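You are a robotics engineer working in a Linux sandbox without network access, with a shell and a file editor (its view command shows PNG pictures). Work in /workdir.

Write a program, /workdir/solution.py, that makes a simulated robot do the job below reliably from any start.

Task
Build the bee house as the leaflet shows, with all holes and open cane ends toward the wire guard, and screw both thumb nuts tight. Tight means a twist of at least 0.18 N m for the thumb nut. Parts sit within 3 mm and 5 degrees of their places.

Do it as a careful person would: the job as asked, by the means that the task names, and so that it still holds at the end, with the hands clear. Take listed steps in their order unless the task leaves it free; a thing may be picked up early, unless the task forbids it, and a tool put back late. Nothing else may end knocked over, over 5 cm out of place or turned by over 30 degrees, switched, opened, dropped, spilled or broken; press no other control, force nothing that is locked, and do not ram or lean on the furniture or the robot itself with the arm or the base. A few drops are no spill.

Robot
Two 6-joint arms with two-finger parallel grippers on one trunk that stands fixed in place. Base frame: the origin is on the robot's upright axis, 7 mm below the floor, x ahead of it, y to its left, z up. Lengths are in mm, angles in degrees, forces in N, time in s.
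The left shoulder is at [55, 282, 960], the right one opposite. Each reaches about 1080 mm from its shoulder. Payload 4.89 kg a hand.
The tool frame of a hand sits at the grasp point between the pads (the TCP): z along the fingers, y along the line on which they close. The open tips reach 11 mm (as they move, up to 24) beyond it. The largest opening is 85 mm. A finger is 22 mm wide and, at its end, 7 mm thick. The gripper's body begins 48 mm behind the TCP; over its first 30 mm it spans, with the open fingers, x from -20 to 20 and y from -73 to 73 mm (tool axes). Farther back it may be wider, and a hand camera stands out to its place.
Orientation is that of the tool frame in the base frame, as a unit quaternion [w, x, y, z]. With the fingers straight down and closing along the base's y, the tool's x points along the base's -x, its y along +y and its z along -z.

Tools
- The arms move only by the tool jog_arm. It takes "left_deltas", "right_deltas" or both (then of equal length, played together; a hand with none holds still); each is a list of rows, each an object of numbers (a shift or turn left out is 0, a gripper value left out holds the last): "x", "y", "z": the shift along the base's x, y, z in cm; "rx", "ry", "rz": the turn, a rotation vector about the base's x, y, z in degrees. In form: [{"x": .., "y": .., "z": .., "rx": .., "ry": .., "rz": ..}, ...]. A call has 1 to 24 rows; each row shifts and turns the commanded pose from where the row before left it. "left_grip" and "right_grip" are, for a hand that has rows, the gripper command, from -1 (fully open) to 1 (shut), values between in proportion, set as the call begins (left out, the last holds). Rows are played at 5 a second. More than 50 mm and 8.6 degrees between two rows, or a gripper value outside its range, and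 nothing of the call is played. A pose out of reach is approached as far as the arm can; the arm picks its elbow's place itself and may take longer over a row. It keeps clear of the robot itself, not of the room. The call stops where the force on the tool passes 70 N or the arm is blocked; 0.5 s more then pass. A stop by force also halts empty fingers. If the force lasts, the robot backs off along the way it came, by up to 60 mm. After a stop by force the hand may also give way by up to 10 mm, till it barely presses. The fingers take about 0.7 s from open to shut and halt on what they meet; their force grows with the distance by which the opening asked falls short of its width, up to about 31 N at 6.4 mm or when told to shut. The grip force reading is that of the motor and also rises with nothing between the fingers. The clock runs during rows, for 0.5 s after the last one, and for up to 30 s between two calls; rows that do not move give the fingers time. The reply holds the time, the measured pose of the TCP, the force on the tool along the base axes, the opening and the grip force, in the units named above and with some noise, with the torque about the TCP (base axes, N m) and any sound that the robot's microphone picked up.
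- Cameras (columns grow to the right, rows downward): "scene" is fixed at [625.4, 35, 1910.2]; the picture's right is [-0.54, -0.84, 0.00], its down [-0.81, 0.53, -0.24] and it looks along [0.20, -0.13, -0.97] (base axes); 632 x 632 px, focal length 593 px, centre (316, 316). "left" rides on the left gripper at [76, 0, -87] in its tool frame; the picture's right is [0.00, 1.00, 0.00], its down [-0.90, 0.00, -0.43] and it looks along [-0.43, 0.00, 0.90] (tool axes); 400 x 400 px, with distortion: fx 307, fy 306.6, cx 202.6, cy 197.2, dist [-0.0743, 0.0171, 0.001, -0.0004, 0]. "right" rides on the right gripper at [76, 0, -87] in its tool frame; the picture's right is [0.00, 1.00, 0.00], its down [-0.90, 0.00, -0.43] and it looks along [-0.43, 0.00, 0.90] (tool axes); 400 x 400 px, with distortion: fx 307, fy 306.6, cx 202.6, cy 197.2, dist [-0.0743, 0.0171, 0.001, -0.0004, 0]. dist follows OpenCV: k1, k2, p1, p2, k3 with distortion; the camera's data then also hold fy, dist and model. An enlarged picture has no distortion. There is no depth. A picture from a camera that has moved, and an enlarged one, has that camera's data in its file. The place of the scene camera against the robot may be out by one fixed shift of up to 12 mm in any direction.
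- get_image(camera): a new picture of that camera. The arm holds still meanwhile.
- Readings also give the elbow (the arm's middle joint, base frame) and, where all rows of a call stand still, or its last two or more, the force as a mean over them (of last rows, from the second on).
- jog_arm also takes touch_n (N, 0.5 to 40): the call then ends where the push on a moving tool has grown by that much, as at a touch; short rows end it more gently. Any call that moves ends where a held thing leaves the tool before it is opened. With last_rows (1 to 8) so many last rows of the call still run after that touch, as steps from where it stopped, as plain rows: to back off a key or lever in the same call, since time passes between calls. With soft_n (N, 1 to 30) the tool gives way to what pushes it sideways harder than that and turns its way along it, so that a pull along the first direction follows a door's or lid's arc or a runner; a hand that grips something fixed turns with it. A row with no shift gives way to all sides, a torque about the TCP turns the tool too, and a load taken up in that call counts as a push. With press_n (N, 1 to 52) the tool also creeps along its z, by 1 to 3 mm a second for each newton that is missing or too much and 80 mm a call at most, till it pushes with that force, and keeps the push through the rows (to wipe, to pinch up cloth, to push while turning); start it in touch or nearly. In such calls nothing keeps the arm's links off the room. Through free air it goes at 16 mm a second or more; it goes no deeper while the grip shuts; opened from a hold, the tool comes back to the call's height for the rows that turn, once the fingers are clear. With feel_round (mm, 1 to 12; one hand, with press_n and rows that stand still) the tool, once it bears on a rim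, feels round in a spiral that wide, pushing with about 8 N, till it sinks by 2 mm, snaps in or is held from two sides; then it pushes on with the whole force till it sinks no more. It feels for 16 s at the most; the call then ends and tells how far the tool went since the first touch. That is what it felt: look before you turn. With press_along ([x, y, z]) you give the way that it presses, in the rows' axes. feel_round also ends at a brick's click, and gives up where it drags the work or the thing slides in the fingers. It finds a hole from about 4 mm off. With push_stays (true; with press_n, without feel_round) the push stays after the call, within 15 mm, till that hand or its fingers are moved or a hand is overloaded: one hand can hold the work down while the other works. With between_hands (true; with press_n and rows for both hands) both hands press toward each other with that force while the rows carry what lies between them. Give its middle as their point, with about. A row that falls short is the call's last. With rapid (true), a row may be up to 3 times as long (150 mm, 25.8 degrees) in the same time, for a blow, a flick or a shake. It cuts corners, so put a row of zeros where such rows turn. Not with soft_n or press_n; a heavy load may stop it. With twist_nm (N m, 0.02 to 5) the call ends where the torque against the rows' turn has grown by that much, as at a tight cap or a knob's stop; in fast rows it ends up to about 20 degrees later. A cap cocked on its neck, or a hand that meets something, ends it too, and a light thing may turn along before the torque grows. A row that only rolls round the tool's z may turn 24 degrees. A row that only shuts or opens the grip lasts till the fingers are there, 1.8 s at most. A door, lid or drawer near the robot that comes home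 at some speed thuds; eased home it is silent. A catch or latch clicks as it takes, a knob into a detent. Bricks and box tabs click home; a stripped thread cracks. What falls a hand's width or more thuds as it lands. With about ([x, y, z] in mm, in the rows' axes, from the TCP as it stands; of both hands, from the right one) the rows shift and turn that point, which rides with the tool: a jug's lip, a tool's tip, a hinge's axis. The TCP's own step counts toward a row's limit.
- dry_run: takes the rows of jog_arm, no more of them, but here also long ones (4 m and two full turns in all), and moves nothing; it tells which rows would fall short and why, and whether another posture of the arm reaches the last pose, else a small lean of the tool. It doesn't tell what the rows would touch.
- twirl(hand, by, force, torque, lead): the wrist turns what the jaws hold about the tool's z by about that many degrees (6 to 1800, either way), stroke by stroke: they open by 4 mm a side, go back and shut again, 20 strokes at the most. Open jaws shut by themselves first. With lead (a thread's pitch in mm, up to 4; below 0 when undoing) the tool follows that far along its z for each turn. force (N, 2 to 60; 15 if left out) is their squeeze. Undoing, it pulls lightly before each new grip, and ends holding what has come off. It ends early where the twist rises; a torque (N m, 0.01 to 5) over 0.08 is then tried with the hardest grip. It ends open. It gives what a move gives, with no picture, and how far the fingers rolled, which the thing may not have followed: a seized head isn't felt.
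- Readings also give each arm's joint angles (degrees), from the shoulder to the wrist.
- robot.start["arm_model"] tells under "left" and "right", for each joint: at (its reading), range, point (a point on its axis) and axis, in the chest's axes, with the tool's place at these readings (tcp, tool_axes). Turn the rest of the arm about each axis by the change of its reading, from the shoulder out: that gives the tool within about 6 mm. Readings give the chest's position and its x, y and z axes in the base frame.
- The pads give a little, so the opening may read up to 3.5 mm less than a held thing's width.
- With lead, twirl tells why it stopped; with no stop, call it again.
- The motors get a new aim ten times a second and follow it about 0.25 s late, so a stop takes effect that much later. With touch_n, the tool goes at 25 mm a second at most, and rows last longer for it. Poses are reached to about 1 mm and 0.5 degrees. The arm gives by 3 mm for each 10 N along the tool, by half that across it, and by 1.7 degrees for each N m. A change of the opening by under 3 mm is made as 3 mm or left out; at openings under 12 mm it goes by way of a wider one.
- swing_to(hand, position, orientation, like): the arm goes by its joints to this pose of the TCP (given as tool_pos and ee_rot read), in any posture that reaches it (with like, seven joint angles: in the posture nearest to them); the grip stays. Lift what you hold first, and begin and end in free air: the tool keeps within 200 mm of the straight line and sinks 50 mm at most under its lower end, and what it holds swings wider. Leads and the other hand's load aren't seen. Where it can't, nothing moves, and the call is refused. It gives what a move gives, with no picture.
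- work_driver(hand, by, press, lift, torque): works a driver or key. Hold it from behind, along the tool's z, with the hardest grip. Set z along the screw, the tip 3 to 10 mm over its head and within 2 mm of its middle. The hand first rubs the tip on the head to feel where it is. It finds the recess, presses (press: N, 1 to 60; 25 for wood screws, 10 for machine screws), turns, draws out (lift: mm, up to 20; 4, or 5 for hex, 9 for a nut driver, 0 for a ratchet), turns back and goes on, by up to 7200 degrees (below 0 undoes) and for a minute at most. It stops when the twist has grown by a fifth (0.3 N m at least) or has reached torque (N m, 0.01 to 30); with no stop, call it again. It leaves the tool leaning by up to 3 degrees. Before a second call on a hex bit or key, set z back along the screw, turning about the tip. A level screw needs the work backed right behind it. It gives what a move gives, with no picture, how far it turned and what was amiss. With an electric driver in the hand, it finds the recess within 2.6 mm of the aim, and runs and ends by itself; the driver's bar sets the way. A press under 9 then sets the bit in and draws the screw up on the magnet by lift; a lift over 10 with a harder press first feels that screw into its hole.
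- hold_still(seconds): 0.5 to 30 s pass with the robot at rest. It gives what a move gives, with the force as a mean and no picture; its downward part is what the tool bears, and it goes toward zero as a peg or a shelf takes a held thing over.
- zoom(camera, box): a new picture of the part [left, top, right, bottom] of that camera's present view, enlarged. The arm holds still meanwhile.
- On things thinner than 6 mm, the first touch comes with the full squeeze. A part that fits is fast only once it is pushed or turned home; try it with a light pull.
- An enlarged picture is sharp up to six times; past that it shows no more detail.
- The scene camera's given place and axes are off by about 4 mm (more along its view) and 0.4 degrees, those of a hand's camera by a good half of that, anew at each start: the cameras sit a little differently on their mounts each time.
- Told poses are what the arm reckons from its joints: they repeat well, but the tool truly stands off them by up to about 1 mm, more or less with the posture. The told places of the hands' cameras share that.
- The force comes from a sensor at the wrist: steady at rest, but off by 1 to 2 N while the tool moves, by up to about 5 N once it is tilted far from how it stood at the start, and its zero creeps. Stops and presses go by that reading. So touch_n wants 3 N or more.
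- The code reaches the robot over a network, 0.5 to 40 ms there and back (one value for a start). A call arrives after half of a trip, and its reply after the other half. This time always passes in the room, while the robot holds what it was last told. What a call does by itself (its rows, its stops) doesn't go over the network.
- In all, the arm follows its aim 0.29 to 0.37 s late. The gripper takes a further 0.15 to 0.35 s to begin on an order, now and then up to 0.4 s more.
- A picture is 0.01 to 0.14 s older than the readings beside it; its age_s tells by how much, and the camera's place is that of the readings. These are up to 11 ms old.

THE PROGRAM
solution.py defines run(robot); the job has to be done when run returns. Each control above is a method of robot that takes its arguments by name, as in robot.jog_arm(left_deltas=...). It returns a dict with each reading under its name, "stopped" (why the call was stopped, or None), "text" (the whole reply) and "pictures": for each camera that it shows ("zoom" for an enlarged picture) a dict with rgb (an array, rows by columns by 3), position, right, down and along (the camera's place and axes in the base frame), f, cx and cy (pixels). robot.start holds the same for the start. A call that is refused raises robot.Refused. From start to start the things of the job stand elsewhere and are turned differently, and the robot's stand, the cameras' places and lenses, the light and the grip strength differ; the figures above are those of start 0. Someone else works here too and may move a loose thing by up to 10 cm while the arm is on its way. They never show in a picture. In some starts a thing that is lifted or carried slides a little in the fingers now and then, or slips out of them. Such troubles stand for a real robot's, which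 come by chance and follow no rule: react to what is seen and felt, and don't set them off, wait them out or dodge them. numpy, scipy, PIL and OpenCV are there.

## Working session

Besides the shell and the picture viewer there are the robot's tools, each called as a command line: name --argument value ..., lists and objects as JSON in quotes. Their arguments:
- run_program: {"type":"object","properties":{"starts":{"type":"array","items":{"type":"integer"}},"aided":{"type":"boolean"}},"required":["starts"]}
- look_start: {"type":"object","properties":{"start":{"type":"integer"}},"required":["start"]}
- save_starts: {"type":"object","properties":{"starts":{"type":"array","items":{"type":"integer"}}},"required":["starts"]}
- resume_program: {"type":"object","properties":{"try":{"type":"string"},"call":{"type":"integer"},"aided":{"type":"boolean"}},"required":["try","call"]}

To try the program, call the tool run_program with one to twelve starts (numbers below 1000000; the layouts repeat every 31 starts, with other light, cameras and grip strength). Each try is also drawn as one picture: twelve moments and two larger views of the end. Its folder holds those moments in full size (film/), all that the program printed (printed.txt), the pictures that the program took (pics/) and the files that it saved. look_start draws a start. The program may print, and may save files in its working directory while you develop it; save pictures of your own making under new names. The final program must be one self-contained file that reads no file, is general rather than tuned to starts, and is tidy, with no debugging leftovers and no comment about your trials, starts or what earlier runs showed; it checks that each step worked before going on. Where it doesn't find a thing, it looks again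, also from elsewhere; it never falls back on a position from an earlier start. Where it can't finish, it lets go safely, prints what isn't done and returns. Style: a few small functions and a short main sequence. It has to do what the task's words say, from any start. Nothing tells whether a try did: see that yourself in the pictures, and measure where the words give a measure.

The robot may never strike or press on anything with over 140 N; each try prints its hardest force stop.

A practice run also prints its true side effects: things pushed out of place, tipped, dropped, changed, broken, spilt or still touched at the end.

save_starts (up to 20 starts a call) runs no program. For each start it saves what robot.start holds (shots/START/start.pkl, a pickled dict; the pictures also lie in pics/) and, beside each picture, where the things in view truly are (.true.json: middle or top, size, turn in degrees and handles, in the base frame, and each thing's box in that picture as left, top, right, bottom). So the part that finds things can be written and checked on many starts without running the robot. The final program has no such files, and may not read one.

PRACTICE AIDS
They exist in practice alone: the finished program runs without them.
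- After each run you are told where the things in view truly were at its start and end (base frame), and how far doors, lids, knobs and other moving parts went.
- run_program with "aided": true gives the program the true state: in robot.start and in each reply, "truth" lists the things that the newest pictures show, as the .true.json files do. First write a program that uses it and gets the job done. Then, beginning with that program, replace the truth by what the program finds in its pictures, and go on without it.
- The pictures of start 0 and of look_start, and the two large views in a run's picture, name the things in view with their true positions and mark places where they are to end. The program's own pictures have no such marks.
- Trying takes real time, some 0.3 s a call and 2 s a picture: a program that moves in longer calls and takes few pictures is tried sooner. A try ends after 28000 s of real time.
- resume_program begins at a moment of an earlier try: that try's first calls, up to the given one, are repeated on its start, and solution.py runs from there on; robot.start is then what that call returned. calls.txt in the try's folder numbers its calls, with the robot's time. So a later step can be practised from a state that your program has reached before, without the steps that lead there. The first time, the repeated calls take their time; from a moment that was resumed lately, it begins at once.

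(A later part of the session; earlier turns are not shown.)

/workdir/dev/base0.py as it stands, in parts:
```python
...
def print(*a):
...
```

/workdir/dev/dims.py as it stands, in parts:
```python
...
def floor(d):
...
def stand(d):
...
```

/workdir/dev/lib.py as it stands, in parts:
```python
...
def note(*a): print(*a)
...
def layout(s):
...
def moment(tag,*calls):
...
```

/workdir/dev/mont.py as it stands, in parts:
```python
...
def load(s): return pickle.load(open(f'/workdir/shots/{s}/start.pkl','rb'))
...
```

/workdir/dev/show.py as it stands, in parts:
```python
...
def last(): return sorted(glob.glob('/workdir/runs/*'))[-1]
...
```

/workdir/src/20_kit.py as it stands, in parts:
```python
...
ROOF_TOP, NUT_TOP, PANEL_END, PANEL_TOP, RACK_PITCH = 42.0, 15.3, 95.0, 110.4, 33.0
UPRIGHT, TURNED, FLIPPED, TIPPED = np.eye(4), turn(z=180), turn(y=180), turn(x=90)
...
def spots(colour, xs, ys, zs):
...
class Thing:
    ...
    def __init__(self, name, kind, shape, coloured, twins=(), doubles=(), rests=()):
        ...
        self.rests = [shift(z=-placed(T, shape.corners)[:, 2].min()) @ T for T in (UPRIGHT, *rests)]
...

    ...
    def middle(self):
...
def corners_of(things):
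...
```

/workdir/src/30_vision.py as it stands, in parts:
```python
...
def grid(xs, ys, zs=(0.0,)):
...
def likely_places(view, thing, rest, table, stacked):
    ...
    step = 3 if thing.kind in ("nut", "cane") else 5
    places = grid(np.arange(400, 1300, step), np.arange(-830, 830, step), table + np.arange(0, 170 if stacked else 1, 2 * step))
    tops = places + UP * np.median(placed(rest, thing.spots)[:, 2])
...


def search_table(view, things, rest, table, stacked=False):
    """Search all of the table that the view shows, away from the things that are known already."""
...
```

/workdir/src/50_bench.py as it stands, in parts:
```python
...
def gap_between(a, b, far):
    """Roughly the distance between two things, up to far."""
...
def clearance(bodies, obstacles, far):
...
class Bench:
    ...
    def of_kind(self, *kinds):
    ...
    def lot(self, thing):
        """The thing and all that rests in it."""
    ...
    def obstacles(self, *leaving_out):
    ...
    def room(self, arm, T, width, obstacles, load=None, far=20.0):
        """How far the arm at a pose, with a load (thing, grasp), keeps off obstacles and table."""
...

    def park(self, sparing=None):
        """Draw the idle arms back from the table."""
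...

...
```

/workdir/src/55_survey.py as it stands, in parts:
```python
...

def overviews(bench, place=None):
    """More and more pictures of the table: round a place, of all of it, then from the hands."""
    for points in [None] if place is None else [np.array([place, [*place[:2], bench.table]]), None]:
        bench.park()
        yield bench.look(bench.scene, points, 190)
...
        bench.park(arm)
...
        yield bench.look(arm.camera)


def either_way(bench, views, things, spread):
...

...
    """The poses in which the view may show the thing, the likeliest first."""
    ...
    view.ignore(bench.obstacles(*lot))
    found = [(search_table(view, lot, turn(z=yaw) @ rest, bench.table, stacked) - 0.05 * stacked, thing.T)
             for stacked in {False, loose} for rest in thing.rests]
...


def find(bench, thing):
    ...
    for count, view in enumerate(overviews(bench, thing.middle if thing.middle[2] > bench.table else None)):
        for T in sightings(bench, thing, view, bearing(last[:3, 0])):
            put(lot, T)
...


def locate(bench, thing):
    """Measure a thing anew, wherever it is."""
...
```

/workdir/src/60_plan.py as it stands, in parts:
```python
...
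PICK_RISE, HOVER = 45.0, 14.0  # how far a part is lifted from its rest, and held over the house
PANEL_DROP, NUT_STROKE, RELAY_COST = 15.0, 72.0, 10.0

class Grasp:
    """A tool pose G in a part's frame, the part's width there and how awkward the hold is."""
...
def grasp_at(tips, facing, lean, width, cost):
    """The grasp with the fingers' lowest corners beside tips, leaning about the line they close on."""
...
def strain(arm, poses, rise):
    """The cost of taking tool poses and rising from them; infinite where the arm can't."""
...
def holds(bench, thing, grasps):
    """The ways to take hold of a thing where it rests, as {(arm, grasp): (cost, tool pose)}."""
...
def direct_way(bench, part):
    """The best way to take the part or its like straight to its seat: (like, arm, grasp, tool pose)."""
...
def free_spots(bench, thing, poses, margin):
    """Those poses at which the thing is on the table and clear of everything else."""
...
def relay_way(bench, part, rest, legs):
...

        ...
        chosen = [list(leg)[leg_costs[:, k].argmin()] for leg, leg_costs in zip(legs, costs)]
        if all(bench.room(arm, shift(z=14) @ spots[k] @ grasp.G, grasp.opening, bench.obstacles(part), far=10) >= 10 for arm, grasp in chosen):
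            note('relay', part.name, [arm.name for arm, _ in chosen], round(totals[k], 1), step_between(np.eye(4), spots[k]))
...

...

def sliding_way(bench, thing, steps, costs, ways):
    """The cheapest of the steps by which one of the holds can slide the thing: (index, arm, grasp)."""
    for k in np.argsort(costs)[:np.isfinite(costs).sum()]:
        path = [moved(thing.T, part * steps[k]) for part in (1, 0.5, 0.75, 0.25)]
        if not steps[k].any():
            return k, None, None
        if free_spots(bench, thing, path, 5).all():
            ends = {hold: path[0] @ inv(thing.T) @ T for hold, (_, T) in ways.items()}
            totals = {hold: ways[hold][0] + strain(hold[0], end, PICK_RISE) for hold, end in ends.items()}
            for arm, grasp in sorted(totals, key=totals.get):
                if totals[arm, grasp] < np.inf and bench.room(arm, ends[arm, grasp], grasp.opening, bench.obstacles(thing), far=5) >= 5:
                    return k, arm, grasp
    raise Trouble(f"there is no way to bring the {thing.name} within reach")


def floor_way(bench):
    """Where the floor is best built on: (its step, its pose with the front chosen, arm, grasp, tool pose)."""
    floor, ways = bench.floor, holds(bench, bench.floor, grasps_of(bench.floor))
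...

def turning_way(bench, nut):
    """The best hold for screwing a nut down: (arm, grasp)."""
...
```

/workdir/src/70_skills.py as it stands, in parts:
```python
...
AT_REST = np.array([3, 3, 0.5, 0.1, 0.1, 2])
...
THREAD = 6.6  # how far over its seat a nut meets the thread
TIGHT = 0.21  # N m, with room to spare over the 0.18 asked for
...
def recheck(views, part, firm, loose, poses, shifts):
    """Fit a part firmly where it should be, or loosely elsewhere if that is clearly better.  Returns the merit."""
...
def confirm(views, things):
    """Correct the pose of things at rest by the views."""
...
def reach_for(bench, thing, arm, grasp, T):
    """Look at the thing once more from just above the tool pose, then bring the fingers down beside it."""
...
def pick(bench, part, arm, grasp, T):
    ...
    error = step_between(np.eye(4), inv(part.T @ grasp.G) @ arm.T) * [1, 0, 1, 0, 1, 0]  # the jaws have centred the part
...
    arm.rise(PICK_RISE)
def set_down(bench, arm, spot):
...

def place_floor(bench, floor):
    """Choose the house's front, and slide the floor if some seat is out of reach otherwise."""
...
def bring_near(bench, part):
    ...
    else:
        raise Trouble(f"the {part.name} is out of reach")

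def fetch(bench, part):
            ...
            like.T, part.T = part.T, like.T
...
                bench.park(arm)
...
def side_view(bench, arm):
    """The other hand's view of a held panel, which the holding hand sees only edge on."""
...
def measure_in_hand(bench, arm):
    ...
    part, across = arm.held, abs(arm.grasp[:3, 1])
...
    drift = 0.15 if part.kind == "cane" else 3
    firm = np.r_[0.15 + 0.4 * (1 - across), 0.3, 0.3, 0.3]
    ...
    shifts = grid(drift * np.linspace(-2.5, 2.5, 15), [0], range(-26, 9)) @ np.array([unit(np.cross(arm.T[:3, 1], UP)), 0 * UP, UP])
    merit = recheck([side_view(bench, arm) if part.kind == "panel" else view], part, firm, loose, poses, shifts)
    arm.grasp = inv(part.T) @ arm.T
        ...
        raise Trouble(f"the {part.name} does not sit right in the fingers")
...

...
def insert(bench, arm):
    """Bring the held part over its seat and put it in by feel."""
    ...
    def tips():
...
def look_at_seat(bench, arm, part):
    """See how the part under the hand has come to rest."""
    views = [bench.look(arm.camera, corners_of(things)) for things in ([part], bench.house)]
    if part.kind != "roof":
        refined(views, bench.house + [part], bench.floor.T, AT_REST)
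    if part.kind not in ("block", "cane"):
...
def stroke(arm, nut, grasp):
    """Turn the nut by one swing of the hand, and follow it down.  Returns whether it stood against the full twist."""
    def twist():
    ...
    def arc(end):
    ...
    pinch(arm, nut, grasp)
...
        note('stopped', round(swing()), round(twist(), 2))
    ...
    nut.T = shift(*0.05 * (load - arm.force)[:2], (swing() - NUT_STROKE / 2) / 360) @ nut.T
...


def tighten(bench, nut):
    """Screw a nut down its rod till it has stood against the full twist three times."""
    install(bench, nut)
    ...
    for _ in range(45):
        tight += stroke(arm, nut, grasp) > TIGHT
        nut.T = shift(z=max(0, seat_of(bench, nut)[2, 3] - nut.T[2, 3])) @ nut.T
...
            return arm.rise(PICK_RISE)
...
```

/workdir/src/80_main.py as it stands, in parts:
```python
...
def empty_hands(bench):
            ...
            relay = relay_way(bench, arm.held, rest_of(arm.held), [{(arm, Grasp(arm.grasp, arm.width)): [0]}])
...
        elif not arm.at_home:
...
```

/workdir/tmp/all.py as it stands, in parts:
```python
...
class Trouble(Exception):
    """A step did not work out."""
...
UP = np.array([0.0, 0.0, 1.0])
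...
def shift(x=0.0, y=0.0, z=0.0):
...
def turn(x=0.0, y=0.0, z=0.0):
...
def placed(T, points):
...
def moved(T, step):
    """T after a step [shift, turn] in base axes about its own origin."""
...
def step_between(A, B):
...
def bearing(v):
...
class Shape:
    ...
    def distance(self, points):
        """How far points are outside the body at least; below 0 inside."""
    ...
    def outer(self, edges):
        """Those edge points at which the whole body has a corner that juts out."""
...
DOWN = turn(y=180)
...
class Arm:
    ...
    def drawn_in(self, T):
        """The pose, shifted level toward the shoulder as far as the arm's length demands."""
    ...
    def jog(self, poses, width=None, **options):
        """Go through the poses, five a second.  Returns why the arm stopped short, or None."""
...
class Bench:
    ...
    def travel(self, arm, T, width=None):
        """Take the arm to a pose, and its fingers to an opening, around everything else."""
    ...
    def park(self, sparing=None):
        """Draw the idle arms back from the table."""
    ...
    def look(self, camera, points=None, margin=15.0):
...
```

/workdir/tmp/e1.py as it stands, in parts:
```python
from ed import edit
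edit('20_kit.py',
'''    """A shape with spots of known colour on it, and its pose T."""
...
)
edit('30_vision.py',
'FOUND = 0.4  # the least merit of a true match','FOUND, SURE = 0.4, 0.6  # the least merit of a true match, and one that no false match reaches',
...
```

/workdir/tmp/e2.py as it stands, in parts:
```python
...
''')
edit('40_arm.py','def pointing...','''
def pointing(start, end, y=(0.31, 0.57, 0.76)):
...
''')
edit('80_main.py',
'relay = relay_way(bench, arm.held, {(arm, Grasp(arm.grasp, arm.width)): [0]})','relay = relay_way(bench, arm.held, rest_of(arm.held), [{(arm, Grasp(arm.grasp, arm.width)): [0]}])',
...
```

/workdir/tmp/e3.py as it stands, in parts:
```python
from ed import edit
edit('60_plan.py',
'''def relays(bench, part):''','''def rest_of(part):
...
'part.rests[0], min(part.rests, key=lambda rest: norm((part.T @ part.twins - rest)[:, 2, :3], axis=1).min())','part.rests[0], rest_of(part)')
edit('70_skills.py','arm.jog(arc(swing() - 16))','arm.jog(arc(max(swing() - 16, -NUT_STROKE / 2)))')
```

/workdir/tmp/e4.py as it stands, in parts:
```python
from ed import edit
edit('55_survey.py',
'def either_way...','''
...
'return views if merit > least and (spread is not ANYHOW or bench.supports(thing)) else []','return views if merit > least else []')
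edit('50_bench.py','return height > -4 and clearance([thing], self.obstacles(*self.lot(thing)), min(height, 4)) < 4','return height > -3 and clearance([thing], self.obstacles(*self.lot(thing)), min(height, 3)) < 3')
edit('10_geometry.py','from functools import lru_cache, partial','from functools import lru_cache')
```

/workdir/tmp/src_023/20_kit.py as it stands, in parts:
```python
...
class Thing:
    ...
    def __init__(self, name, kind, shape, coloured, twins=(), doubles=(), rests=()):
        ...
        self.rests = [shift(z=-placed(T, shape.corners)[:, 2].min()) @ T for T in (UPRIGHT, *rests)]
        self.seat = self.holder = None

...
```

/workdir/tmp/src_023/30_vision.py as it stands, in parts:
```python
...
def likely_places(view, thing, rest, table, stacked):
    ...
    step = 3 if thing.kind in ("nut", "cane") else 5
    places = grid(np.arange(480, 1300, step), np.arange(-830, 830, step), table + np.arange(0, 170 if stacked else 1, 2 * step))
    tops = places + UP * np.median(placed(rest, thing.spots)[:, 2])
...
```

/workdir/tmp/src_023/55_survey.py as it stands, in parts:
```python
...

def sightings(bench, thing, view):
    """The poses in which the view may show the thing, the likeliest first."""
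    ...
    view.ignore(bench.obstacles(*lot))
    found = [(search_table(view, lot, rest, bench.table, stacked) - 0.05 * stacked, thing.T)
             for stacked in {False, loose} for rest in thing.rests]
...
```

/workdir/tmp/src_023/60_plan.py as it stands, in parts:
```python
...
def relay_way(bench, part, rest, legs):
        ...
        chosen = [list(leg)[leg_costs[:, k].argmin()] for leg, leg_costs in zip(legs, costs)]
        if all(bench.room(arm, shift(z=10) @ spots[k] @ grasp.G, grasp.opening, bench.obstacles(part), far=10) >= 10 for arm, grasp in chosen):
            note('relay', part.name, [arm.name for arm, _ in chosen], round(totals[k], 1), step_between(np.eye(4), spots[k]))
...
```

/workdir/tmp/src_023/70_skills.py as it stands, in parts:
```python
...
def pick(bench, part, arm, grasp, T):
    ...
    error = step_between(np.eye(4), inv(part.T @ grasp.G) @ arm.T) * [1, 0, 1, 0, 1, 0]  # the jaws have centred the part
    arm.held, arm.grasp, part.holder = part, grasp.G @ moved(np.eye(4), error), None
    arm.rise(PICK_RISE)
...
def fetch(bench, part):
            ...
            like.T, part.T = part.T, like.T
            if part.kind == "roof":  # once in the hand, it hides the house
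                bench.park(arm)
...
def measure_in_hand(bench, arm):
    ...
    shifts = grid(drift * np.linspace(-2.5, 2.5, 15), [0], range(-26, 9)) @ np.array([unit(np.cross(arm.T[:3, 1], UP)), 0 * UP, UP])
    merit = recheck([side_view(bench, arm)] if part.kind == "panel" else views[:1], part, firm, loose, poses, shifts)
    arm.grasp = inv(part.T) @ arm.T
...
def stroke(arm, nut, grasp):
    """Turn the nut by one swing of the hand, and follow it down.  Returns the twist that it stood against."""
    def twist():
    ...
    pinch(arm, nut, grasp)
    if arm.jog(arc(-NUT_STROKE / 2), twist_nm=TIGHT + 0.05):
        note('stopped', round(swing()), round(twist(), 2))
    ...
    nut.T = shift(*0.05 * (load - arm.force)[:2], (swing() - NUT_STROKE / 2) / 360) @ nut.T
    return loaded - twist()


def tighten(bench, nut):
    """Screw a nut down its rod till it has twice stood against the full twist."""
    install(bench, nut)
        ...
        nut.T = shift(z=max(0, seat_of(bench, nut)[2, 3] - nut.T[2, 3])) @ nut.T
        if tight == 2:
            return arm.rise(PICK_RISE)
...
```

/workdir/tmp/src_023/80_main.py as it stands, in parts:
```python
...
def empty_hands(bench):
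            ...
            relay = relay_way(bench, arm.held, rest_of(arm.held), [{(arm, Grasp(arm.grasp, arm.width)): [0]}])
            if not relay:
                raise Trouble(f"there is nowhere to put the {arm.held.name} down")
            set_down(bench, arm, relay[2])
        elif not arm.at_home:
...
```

```bash
cd /workdir/tmp && cat > e5.py <<'E'
from ed import edit
edit('30_vision.py','np.arange(480, 1300, step)','np.arange(400, 1300, step)')
edit('55_survey.py',
'def overviews...','''
def overviews(bench, place=None):
    """More and more pictures of the table: round a place, of all of it, then from the hands."""
    for points in [None] if place is None else [np.array([place, [*place[:2], bench.table]]), None]:
        bench.park()
        yield bench.look(bench.scene, points, 190)
    posts = grid((540, 740), range(-600, 601, 240), [bench.table + 350])
    for post in posts if place is None else posts[np.argsort(norm(posts + [130, 0, 0] - place, axis=1))]:
        arm = min(bench.arms, key=lambda arm: norm(post - arm.shoulder))
        bench.park(arm)
        bench.travel(arm, arm.drawn_in(shift(*post) @ DOWN), 85)
        yield bench.look(arm.camera)
''',
'def sightings(bench, thing, view):','def sightings(bench, thing, view, yaw):',
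'search_table(view, lot, rest, bench.table, stacked)','search_table(view, lot, turn(z=yaw) @ rest, bench.table, stacked)',
'sightings(bench, thing, view):','sightings(bench, thing, view, bearing(last[:3, 0])):')
edit('60_plan.py','shift(z=10) @ spots[k] @ grasp.G','shift(z=14) @ spots[k] @ grasp.G')
edit('20_kit.py','self.seat = self.holder = None','self.seat = self.holder = self.source = None')
edit('70_skills.py',
'    arm.held, arm.grasp, part.holder = part, grasp.G @ moved(np.eye(4), error), None',
'    arm.held, arm.grasp, part.holder, part.source = part, grasp.G @ moved(np.eye(4), error), None, part.T',
'if part.kind == "roof":  # once in the hand, it hides the house','if part.kind in WIDE:',
'THREAD = 6.6','WIDE = ("tray", "roof")  # once in the hand, these hide the house\nTHREAD = 6.6',
'    views = [bench.look(arm.camera, corners_of(things)) for things in ([part], bench.house)]\n    drift','    view = bench.look(arm.camera, corners_of([part]))\n    drift',
'recheck([side_view(bench, arm)] if part.kind == "panel" else views[:1], part,','recheck([side_view(bench, arm) if part.kind == "panel" else view], part,',
'''    if part.kind != "roof":
        confirm(views, bench.house)''','''    if part.kind not in WIDE:
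        confirm([view, bench.look(arm.camera, corners_of(bench.house))], bench.house)''',
'and follow it down.  Returns the twist that it stood against."""','and follow it down.  Returns whether it stood against the full twist."""',
'    if arm.jog(arc(-NUT_STROKE / 2), twist_nm=TIGHT + 0.05):','    if stopped := arm.jog(arc(-NUT_STROKE / 2), twist_nm=TIGHT + 0.05):',
'    return loaded - twist()\n','    return bool(stopped) or loaded - twist() > TIGHT\n',
'till it has twice stood against the full twist','till it has stood against the full twist three times',
'if tight == 2:','if tight == 3:')
edit('80_main.py','''            if not relay:
                raise Trouble(f"there is nowhere to put the {arm.held.name} down")
            set_down(bench, arm, relay[2])''','''            set_down(bench, arm, relay[2] if relay else arm.held.source)''')
E
python e5.py
```

```text
(no output)
```

```bash
cd /workdir/tmp && cat > e6.py <<'E'
from ed import edit
edit('40_arm.py',
'    def jog...','''
    def rows(self, poses):
        """The arguments that send the arm through the poses."""
        rows = []
        for T in poses:
            row = (step_between(self.aim, T) / ROW_UNITS).round(2)
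            rows.append(dict(zip(("x", "y", "z", "rx", "ry", "rz"), row.tolist())))
            self.aim = moved(self.aim, row * ROW_UNITS)
        return {f"{self.name}_deltas": rows}

    def jog(self, poses, width=None, **options):
        """Go through the poses, five a second.  Returns why the arm stopped short, or None."""
        if width is not None:
            options[f"{self.name}_grip"] = float(np.clip(1 - 2 * width / 85, -1, 1))
        for start in range(0, len(poses), 24):
            reply = self.robot.jog_arm(**self.rows(poses[start:start + 24]), **options)
            self.read(reply)
            if reply["stopped"]:
                self.aim = self.T
                if "left the tool" in reply["stopped"]:
                    self.held = None
                    raise Trouble(f"something slipped out of the {self.name} hand")
                return reply["stopped"]
        return None
''')
edit('50_bench.py',
'''    def park(self''','''    def jog_both(self, paths, **options):
        """Take each arm through its poses, both at once."""
        rows = {name: rows for arm, poses in paths.items() for name, rows in arm.rows(poses).items()}
        reply = self.robot.jog_arm(**rows, **options)
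        note('both', reply["stopped"], reply["text"].splitlines()[-1])
        for arm in paths:
            arm.read(reply)
            note('  ', arm.name, step_between(arm.aim, arm.T), arm.force)
            arm.aim = arm.T

    def park(self''')
edit('60_plan.py',
'def sliding_way...','''
def sliding_way(bench, thing, steps, costs, ways):
    """The cheapest of the steps by which one of the holds can slide the thing: (index, arm, grasp)."""
    others = bench.obstacles(*bench.lot(thing))
    least = min(5, clearance([thing], others, 7) - 2)
    for k in np.argsort(costs)[:np.isfinite(costs).sum()]:
        path = [moved(thing.T, part * steps[k]) for part in np.linspace(1, 0.1, 10)]
        if not steps[k].any():
            return k, None, None
        if free_spots(bench, thing, path[:1], 5)[0] and all(clearance([body(thing.shape, T)], others, 5) >= least for T in path):
            ends = {hold: path @ (inv(thing.T) @ T) for hold, (_, T) in ways.items()}
            totals = {hold: ways[hold][0] + strain(hold[0], end, PICK_RISE).max() for hold, end in ends.items()}
            for arm, grasp in sorted(totals, key=totals.get):
                if totals[arm, grasp] < np.inf and all(bench.room(arm, T, grasp.opening, others, far=2) >= 2 for T in ends[arm, grasp]):
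                    return k, arm, grasp
    raise Trouble(f"there is no way to bring the {thing.name} within reach")
''',
'''def turning_way(''','''def raised(T, angle):
    """The pose of a flat panel after it has been turned up about its lower edge."""
    return T @ shift(y=-4.5) @ turn(x=-angle) @ shift(y=4.5)


def clamps(bench):
    """The ways for shut fingers to press on both ends of a flat panel, as {arm: tool pose in its frame}."""
    return [{arm: shift(end * PANEL_END, lean / 14, PANEL_TOP - 12) @ turn(x=lean - 90) @ turn(z=90 + 90 * end) @ DOWN
             @ turn(y=-8) @ shift(11, 0, -tip_of(0)) for arm, end in zip(bench.arms, (side, -side))}
            for side in SIDES for lean in (20, 30, 40, 48)]


def raising_strain(clamp, poses):
    """The cost of turning up a flat panel with a clamp, for poses of the panel."""
    costs = sum(strain(arm, raised(poses, angle) @ G, PICK_RISE) for arm, G in clamp.items() for angle in (0, 30, 60, 90))
    return np.where(poses[..., 2, 1] > 0.999, costs / 4, np.inf)


def raising_way(bench, panel):
    """How both hands can stand up a flat panel where it lies: (its pose or a twin's, clamp), or None."""
    def clear(T, clamp):
        poses = [(arm, T @ G @ shift(CLAMP_GAP, 0, -3)) for arm, G in clamp.items()]
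        return (all(bench.room(arm, pose, 0, bench.obstacles(panel), far=2) >= 2 for arm, pose in poses)
                and clearance(*(arm.bodies(pose, 0) for arm, pose in poses), 10) >= 10)

    for T, clamp in sorted(product(panel.T @ panel.twins, clamps(bench)), key=lambda way: raising_strain(way[1], way[0])):
        if raising_strain(clamp, T) < np.inf and all(clear(raised(T, angle), clamp) for angle in range(0, 91, 15)):
            return T, clamp
    return None


def press_grasps(part):
    """Holds in which the finger tips bear on top of a part, however it lies."""
    column = part.middle + np.outer(range(-20, 50), UP)
    top = max(column[part.shape.distance(placed(inv(part.T), column)) < 1], key=lambda point: point[2], default=part.middle)
    width = 70 if part.kind in ("panel", "tray") else 0
    grasps = [grasp_at(top, facing, lean, width, 0) for facing in range(0, 360, 30) for lean in range(-48, 49, 16)]
    return [Grasp(inv(part.T) @ g.G, width - 4, g.cost) for g in grasps
            if gap_between(body(hand_shape(width), shift(z=4) @ g.G), part, 1) >= 1]


def dragging_way(bench, part):
    """How fingers that bear on a part can drag it to a better place: (its step, arm, grasp, tool pose)."""
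    flat = part.kind == "panel"
    yaws = range(-165, 180, 15) if flat else [0]
    steps = np.array(list(product(range(-300, 151, 30), range(-360, 361, 30), [0], [0], [0], yaws)), float)
    poses = np.array([moved(part.T, step) for step in steps])
    if flat:
        level = [np.array([shift(*T[:2, 3], bench.table) @ turn(z=bearing(T[:3, 0])) @ part.rests[1] for T in poses @ twin])
                 for twin in part.twins if (part.T @ twin)[2, 1] > 0]
        costs = np.min([raising_strain(clamp, twins) for clamp in clamps(bench) for twins in level], axis=0)
    else:
        costs = np.min([abs(norm(poses[:, :2, 3] - arm.shoulder[:2], axis=1) - 720) for arm in bench.arms], axis=0) / 30
    size = norm((poses - part.T)[:, :3] @ [*part.shape.middle, 1], axis=1) + 2 * abs(steps[:, 5])
    ways = holds(bench, part, press_grasps(part))
    k, arm, grasp = sliding_way(bench, part, steps, np.where(size > 40, costs + size / 100, np.inf), ways)
    note('drag', part.name, arm.name, steps[k], costs[k])
    return steps[k], arm, grasp, ways[arm, grasp][1]


def turning_way(''',
'PANEL_DROP, NUT_STROKE, RELAY_COST = 15.0, 72.0, 10.0','PANEL_DROP, CLAMP_GAP, NUT_STROKE, RELAY_COST = 15.0, 6.0, 72.0, 10.0')
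edit('70_skills.py',
'tight += stroke(arm, nut, grasp) > TIGHT','tight += stroke(arm, nut, grasp)',
'''def place_floor(''','''def drag(bench, part):
    """Drag a part under the finger tips.  They go in small circles meanwhile, so that it turns with them."""
    step, arm, grasp, T = dragging_way(bench, part)
    reach_for(bench, part, arm, grasp, T)
    count = 8 * int(1 + max(norm(step[:2]) / 60, abs(step[5]) / 12))
    radius = 8 * (step[5] != 0)
    path = [shift(*(radius * (turn(z=45 * k) - UPRIGHT)[:2, 0])) @ moved(part.T, step * k / count) for k in range(1, count + 1)]
    arm.rub([T @ inv(part.T) @ arm.aim for T in path])
    part.T = path[-1]
    locate(bench, part)


def stand_up(bench, panel, T, clamp):
    """Clamp a flat panel between the hands and turn it up about its lower edge."""
    def paths(angles, gaps):
        return {arm: [raised(T, angle) @ G @ shift(gap) for angle, gap in product(angles, gaps)] for arm, G in clamp.items()}

    bench.park()
    for arm, (pose,) in paths([0], [CLAMP_GAP]).items():
        bench.travel(arm, shift(z=PICK_RISE) @ pose, 0)
        if arm.lower(PICK_RISE) > 3:
            raise Trouble(f"the fingers met something at the {panel.name}")
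    bench.jog_both(paths([0] * 6 + [*range(6, 91, 6)] + [90] * 3, [CLAMP_GAP]), press_n=10, between_hands=True)
    panel.T = raised(T, 90)
    _shot(bench)
    bench.jog_both(paths([90], [-2, -1, 0, 1, 2, 4, 8, 12]))
    for arm in clamp:
        arm.rise(PICK_RISE)
    locate(bench, panel)


def place_floor(''',
'''    if part.kind == "roof":
        step, arm, hook''','''    if part.kind == "panel" and (way := raising_way(bench, part)):
        stand_up(bench, part, *way)
    elif part.kind == "roof":
        step, arm, hook''',
'''        raise Trouble(f"the {part.name} is out of reach")''','''        drag(bench, part)''')
E
python e6.py; cd ..; cat > tmp/t3.py <<'E'
import sys; sys.path.insert(0,"/workdir/dev")
from lib import *
b,arm,vs=moment('019:64',318); g,p=b.of_kind('panel'); g.holder=None
keep=b.things; b.things=[]
for yaw in range(0,360,30):
    print('yaw',yaw)
    for x in range(1000,550,-100):
        row=''
        for y in range(500,-501,-100):
            g.T=shift(x,y,b.table)@turn(z=yaw)@shift(y=55)@g.rests[1]
            c=min(raising_strain(cl,g.T) for cl in clamps(b))
            row+='.' if c==np.inf else '#' if raising_way(b,g) else 'o'
        print('  ',x,row,end='')
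    print()
E
python tmp/t3.py
```

```text
yaw 0
   1000 ...........   900 ...........   800 ...........   700 ...........   600 ...........
yaw 30
   1000 ...........   900 ...........   800 ...........   700 ...........   600 ....#......
yaw 60
   1000 ...........   900 ...........   800 ...........   700 ..####.....   600 .oo####....
yaw 90
   1000 ...........   900 ...........   800 ...........   700 ...#####...   600 ...#####...
yaw 120
   1000 ...........   900 ...........   800 ...........   700 .....####..   600 ....####oo.
yaw 150
   1000 ...........   900 ...........   800 ...........   700 ...........   600 ......#....
yaw 180
   1000 ...........   900 ...........   800 ...........   700 ...........   600 ...........
yaw 210
   1000 ...........   900 ...........   800 ...........   700 ...........   600 ...........
yaw 240
   1000 ...........   900 ...........   800 ...........   700 ...........   600 .o##.......
yaw 270
   1000 ...........   900 ...........   800 ...........   700 ...........   600 ....###....
yaw 300
   1000 ...........   900 ...........   800 ...........   700 ...........   600 .......##o.
yaw 330
   1000 ...........   900 ...........   800 ...........   700 ...........   600 ...........
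```

```bash
cd /workdir && sed -i 's/for lean in (20, 30, 40, 48)\]/for lean in range(0, 49, 8)]/' src/60_plan.py && sed -i 's/range(1000,550,-100)/range(950,550,-75)/; s/range(0,360,30)/range(15,180,15)/' tmp/t3.py && python tmp/t3.py
```

```text
yaw 15
   950 ...........   875 ...........   800 ...........   725 ...........   650 ...........   575 ...o.#.....
yaw 30
   950 ...........   875 ...........   800 ...........   725 ...........   650 ...........   575 ....##.....
yaw 45
   950 ...........   875 ...........   800 ...........   725 ...........   650 ..###......   575 ...o##.....
yaw 60
   950 ...........   875 ...........   800 .....o.....   725 ..##ooo....   650 .o####o....   575 ..o####o...
yaw 75
   950 ...........   875 ....o......   800 ...oooo....   725 ..o##oo....   650 ..#####....   575 .o######...
yaw 90
   950 ...........   875 .....o.....   800 ....ooo....   725 ....###....   650 ...#####...   575 ...#####...
yaw 105
   950 ...........   875 ......o....   800 ....oooo...   725 ....oo##o..   650 ....#####..   575 ...######o.
yaw 120
   950 ...........   875 ...........   800 .....o.....   725 ....ooo##..   650 ....o####o.   575 ...o####o..
yaw 135
   950 ...........   875 ...........   800 ...........   725 ...........   650 ......###..   575 .....##o...
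yaw 150
   950 ...........   875 ...........   800 ...........   725 ...........   650 ...........   575 .....##....
yaw 165
   950 ...........   875 ...........   800 ...........   725 ...........   650 ...........   575 .....#.o...
```

```bash
cd /workdir && sed -i 's/for lean in range(0, 49, 8)\]/for lean in range(18, 49, 6)]/' src/60_plan.py && cat > tmp/study3.py <<'E'
import sys; sys.path.insert(0,'dev')
import lib
from lib import *
lib.note=lambda *a:None
for s in eval(sys.argv[1]):
    b=layout(s); t0=time.time(); out=[]; rnd=np.random.default_rng(s)
    try: b.floor.T=pickle.load(open(f'tmp/floor{s}.pkl','rb'))
    except OSError: b.floor.T=floor_way(b)[1]; pickle.dump(b.floor.T,open(f'tmp/floor{s}.pkl','wb'))
    for p in b.parts:
        if p.kind=='roof': break
        if p.kind=='panel':
            p.holder=None
            while True:
                c=b.stand.middle+rnd.uniform(0,.7)*(b.floor.middle-b.stand.middle)+rnd.normal(0,50,3)
                p.T=shift(*c[:2],b.table)@turn(z=rnd.uniform(0,360))@shift(y=55)@p.rests[1]
                if clearance([p],b.obstacles(p),3)>=3: break
            tag='%4d %4d %4d:'%(*c[:2],bearing(p.T[:3,0]))
            for _ in range(3):
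                if w:=raising_way(b,p): p.T=raised(w[0],90); tag+=' up'+(' D' if direct_way(b,p) else ' r'); break
                try: st,a,g,T=dragging_way(b,p); p.T=moved(p.T,st); tag+=' %s(%d %d %d)'%(a.name[0],*p.middle[:2],st[5])
                except Trouble: tag+=' XXX%d'%len(holds(b,p,press_grasps(p))); break
            out.append(tag)
        p.T,p.holder=b.floor.T@p.seat,b.floor
    print('%2d'%s,' | '.join(out),'%.0fs'%(time.time()-t0),flush=True)
E
(timeout 570 python tmp/study3.py "range(16,31)" > tmp/o1.txt 2>&1 &); timeout 575 python tmp/study3.py "range(16)"; cat tmp/o1.txt
```

```text
 0  928  140  -67: l(760 111 135) up D |  988   58  -23: l(775 116 -75) l(745 86 0) l(775 116 0) 25s
 1  823   82  -13: l(734 78 75) l(739 62 15) l(709 32 0) |  826    3  -10: l(736 63 75) l(740 77 15) l(710 47 0) 28s
 2  843  123 -123: l(764 120 -150) l(734 150 0) l(704 120 0) |  838  128  152: l(776 127 -75) l(746 157 0) up D 25s
 3  917  363 -105: XXX24 |  852  339  154: l(696 295 75) l(688 313 15) l(684 300 15) 25s
 4  815  194 -141: l(724 205 -135) l(721 221 -15) l(724 205 15) |  754  204  179: l(736 208 60) l(730 224 15) l(736 238 -15) 29s
 5  918   92    0: l(761 103 75) l(731 73 0) l(733 57 15) |  961   74 -115: l(776 90 15) l(746 60 0) l(716 90 0) 27s
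 6  878   98  -42: l(759 97 120) l(729 67 0) l(730 51 15) |  918  -56  -57: l(790 105 -45) l(760 75 0) l(730 45 0) 32s
 7  888  199  168: l(751 194 -90) l(721 224 0) l(751 194 0) |  837  206   -3: l(773 212 75) l(743 182 0) l(713 212 0) 28s
 8  719  195   34: l(738 187 30) l(742 171 15) l(712 201 0) |  883  226   18: l(765 194 45) l(735 164 0) up D 25s
 9  831  270  -93: l(722 236 150) up D |  842  282  -42: l(735 214 -60) l(705 244 0) up D 21s
10  788  251  -83: l(743 264 150) l(713 234 0) l(743 204 0) |  786  246  107: l(728 218 -30) l(698 188 0) up D 24s
11  908   83 -162: l(768 109 -120) l(738 139 0) l(708 109 0) |  856  160  154: l(767 130 -75) l(737 100 0) l(707 130 0) 27s
12  775  205   23: l(775 205 45) l(745 235 0) l(715 205 0) |  841  213  -20: l(762 216 90) l(732 246 0) l(702 216 0) 28s
13  960  -37   -5: XXX5 |  812  155 -161: l(775 144 60) up D 22s
14  850   79  143: l(782 88 -60) l(752 118 0) l(722 88 0) |  938   32  166: l(741 100 -75) l(711 70 0) l(681 100 0) 34s
15  898  219 -154: l(728 289 -150) XXX58 |  886  298  -19: l(733 278 -90) XXX118 23s
16  952  112  -83: l(758 157 150) up D |  997  103  -97: l(757 133 0) l(761 147 -15) up D 24s
17  780  411    5: l(727 341 45) XXX45 |  833  357  172: l(722 366 60) XXX100 23s
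18  883   73  -10: l(768 56 90) up D |  905   13   44: l(740 37 30) up D 25s
19  913  -24  -30: r(753 68 105) l(723 98 0) l(725 82 15) |  830  -12  -29: r(772 64 -60) l(742 94 0) l(743 109 -15) 30s
20  912  110   18: l(764 168 45) l(734 198 0) l(739 181 15) |  935   83   32: l(745 164 30) l(750 147 15) up D 29s
21  890  349  122: l(687 277 -45) l(657 307 0) l(687 277 0) |  757  326   93: l(696 282 -15) l(666 312 0) up D 31s
22  775  141  165: l(755 134 -90) l(725 164 0) l(755 134 0) |  939  200 -156: XXX78 22s
23  939 -140 -124: r(769 -26 -150) up D |  961 -165  169: r(766 -65 -75) up D 20s
24  841    2 -156: r(767 -10 -105) r(737 -40 0) up D |  869  -89 -103: r(777 -43 15) up D 22s
25  893   -5   52: l(754 21 30) up D |  958   -3  148: l(773 -67 -45) r(775 -21 -15) r(745 8 0) 27s
26  772  164  -67: l(758 58 150) l(788 88 0) l(758 58 0) |  920   74   63: l(775 88 15) l(776 12 15) l(775 58 -15) 29s
27  925  122  -24: l(758 119 90) up D |  875  101  -20: l(779 98 -75) l(749 128 0) l(719 98 0) 27s
28  784   82   -5: l(781 148 75) l(754 132 15) l(781 148 -15) |  792   96 -112: l(762 126 0) l(758 112 15) l(762 126 -15) 27s
29  824  127   96: l(763 113 -15) XXX78 |  973  111 -157: l(759 128 60) l(789 98 0) l(759 128 0) 26s
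30  883  -13 -147: l(758 63 -120) up D | 1000   44  -42: l(741 82 -45) up D 23s
```

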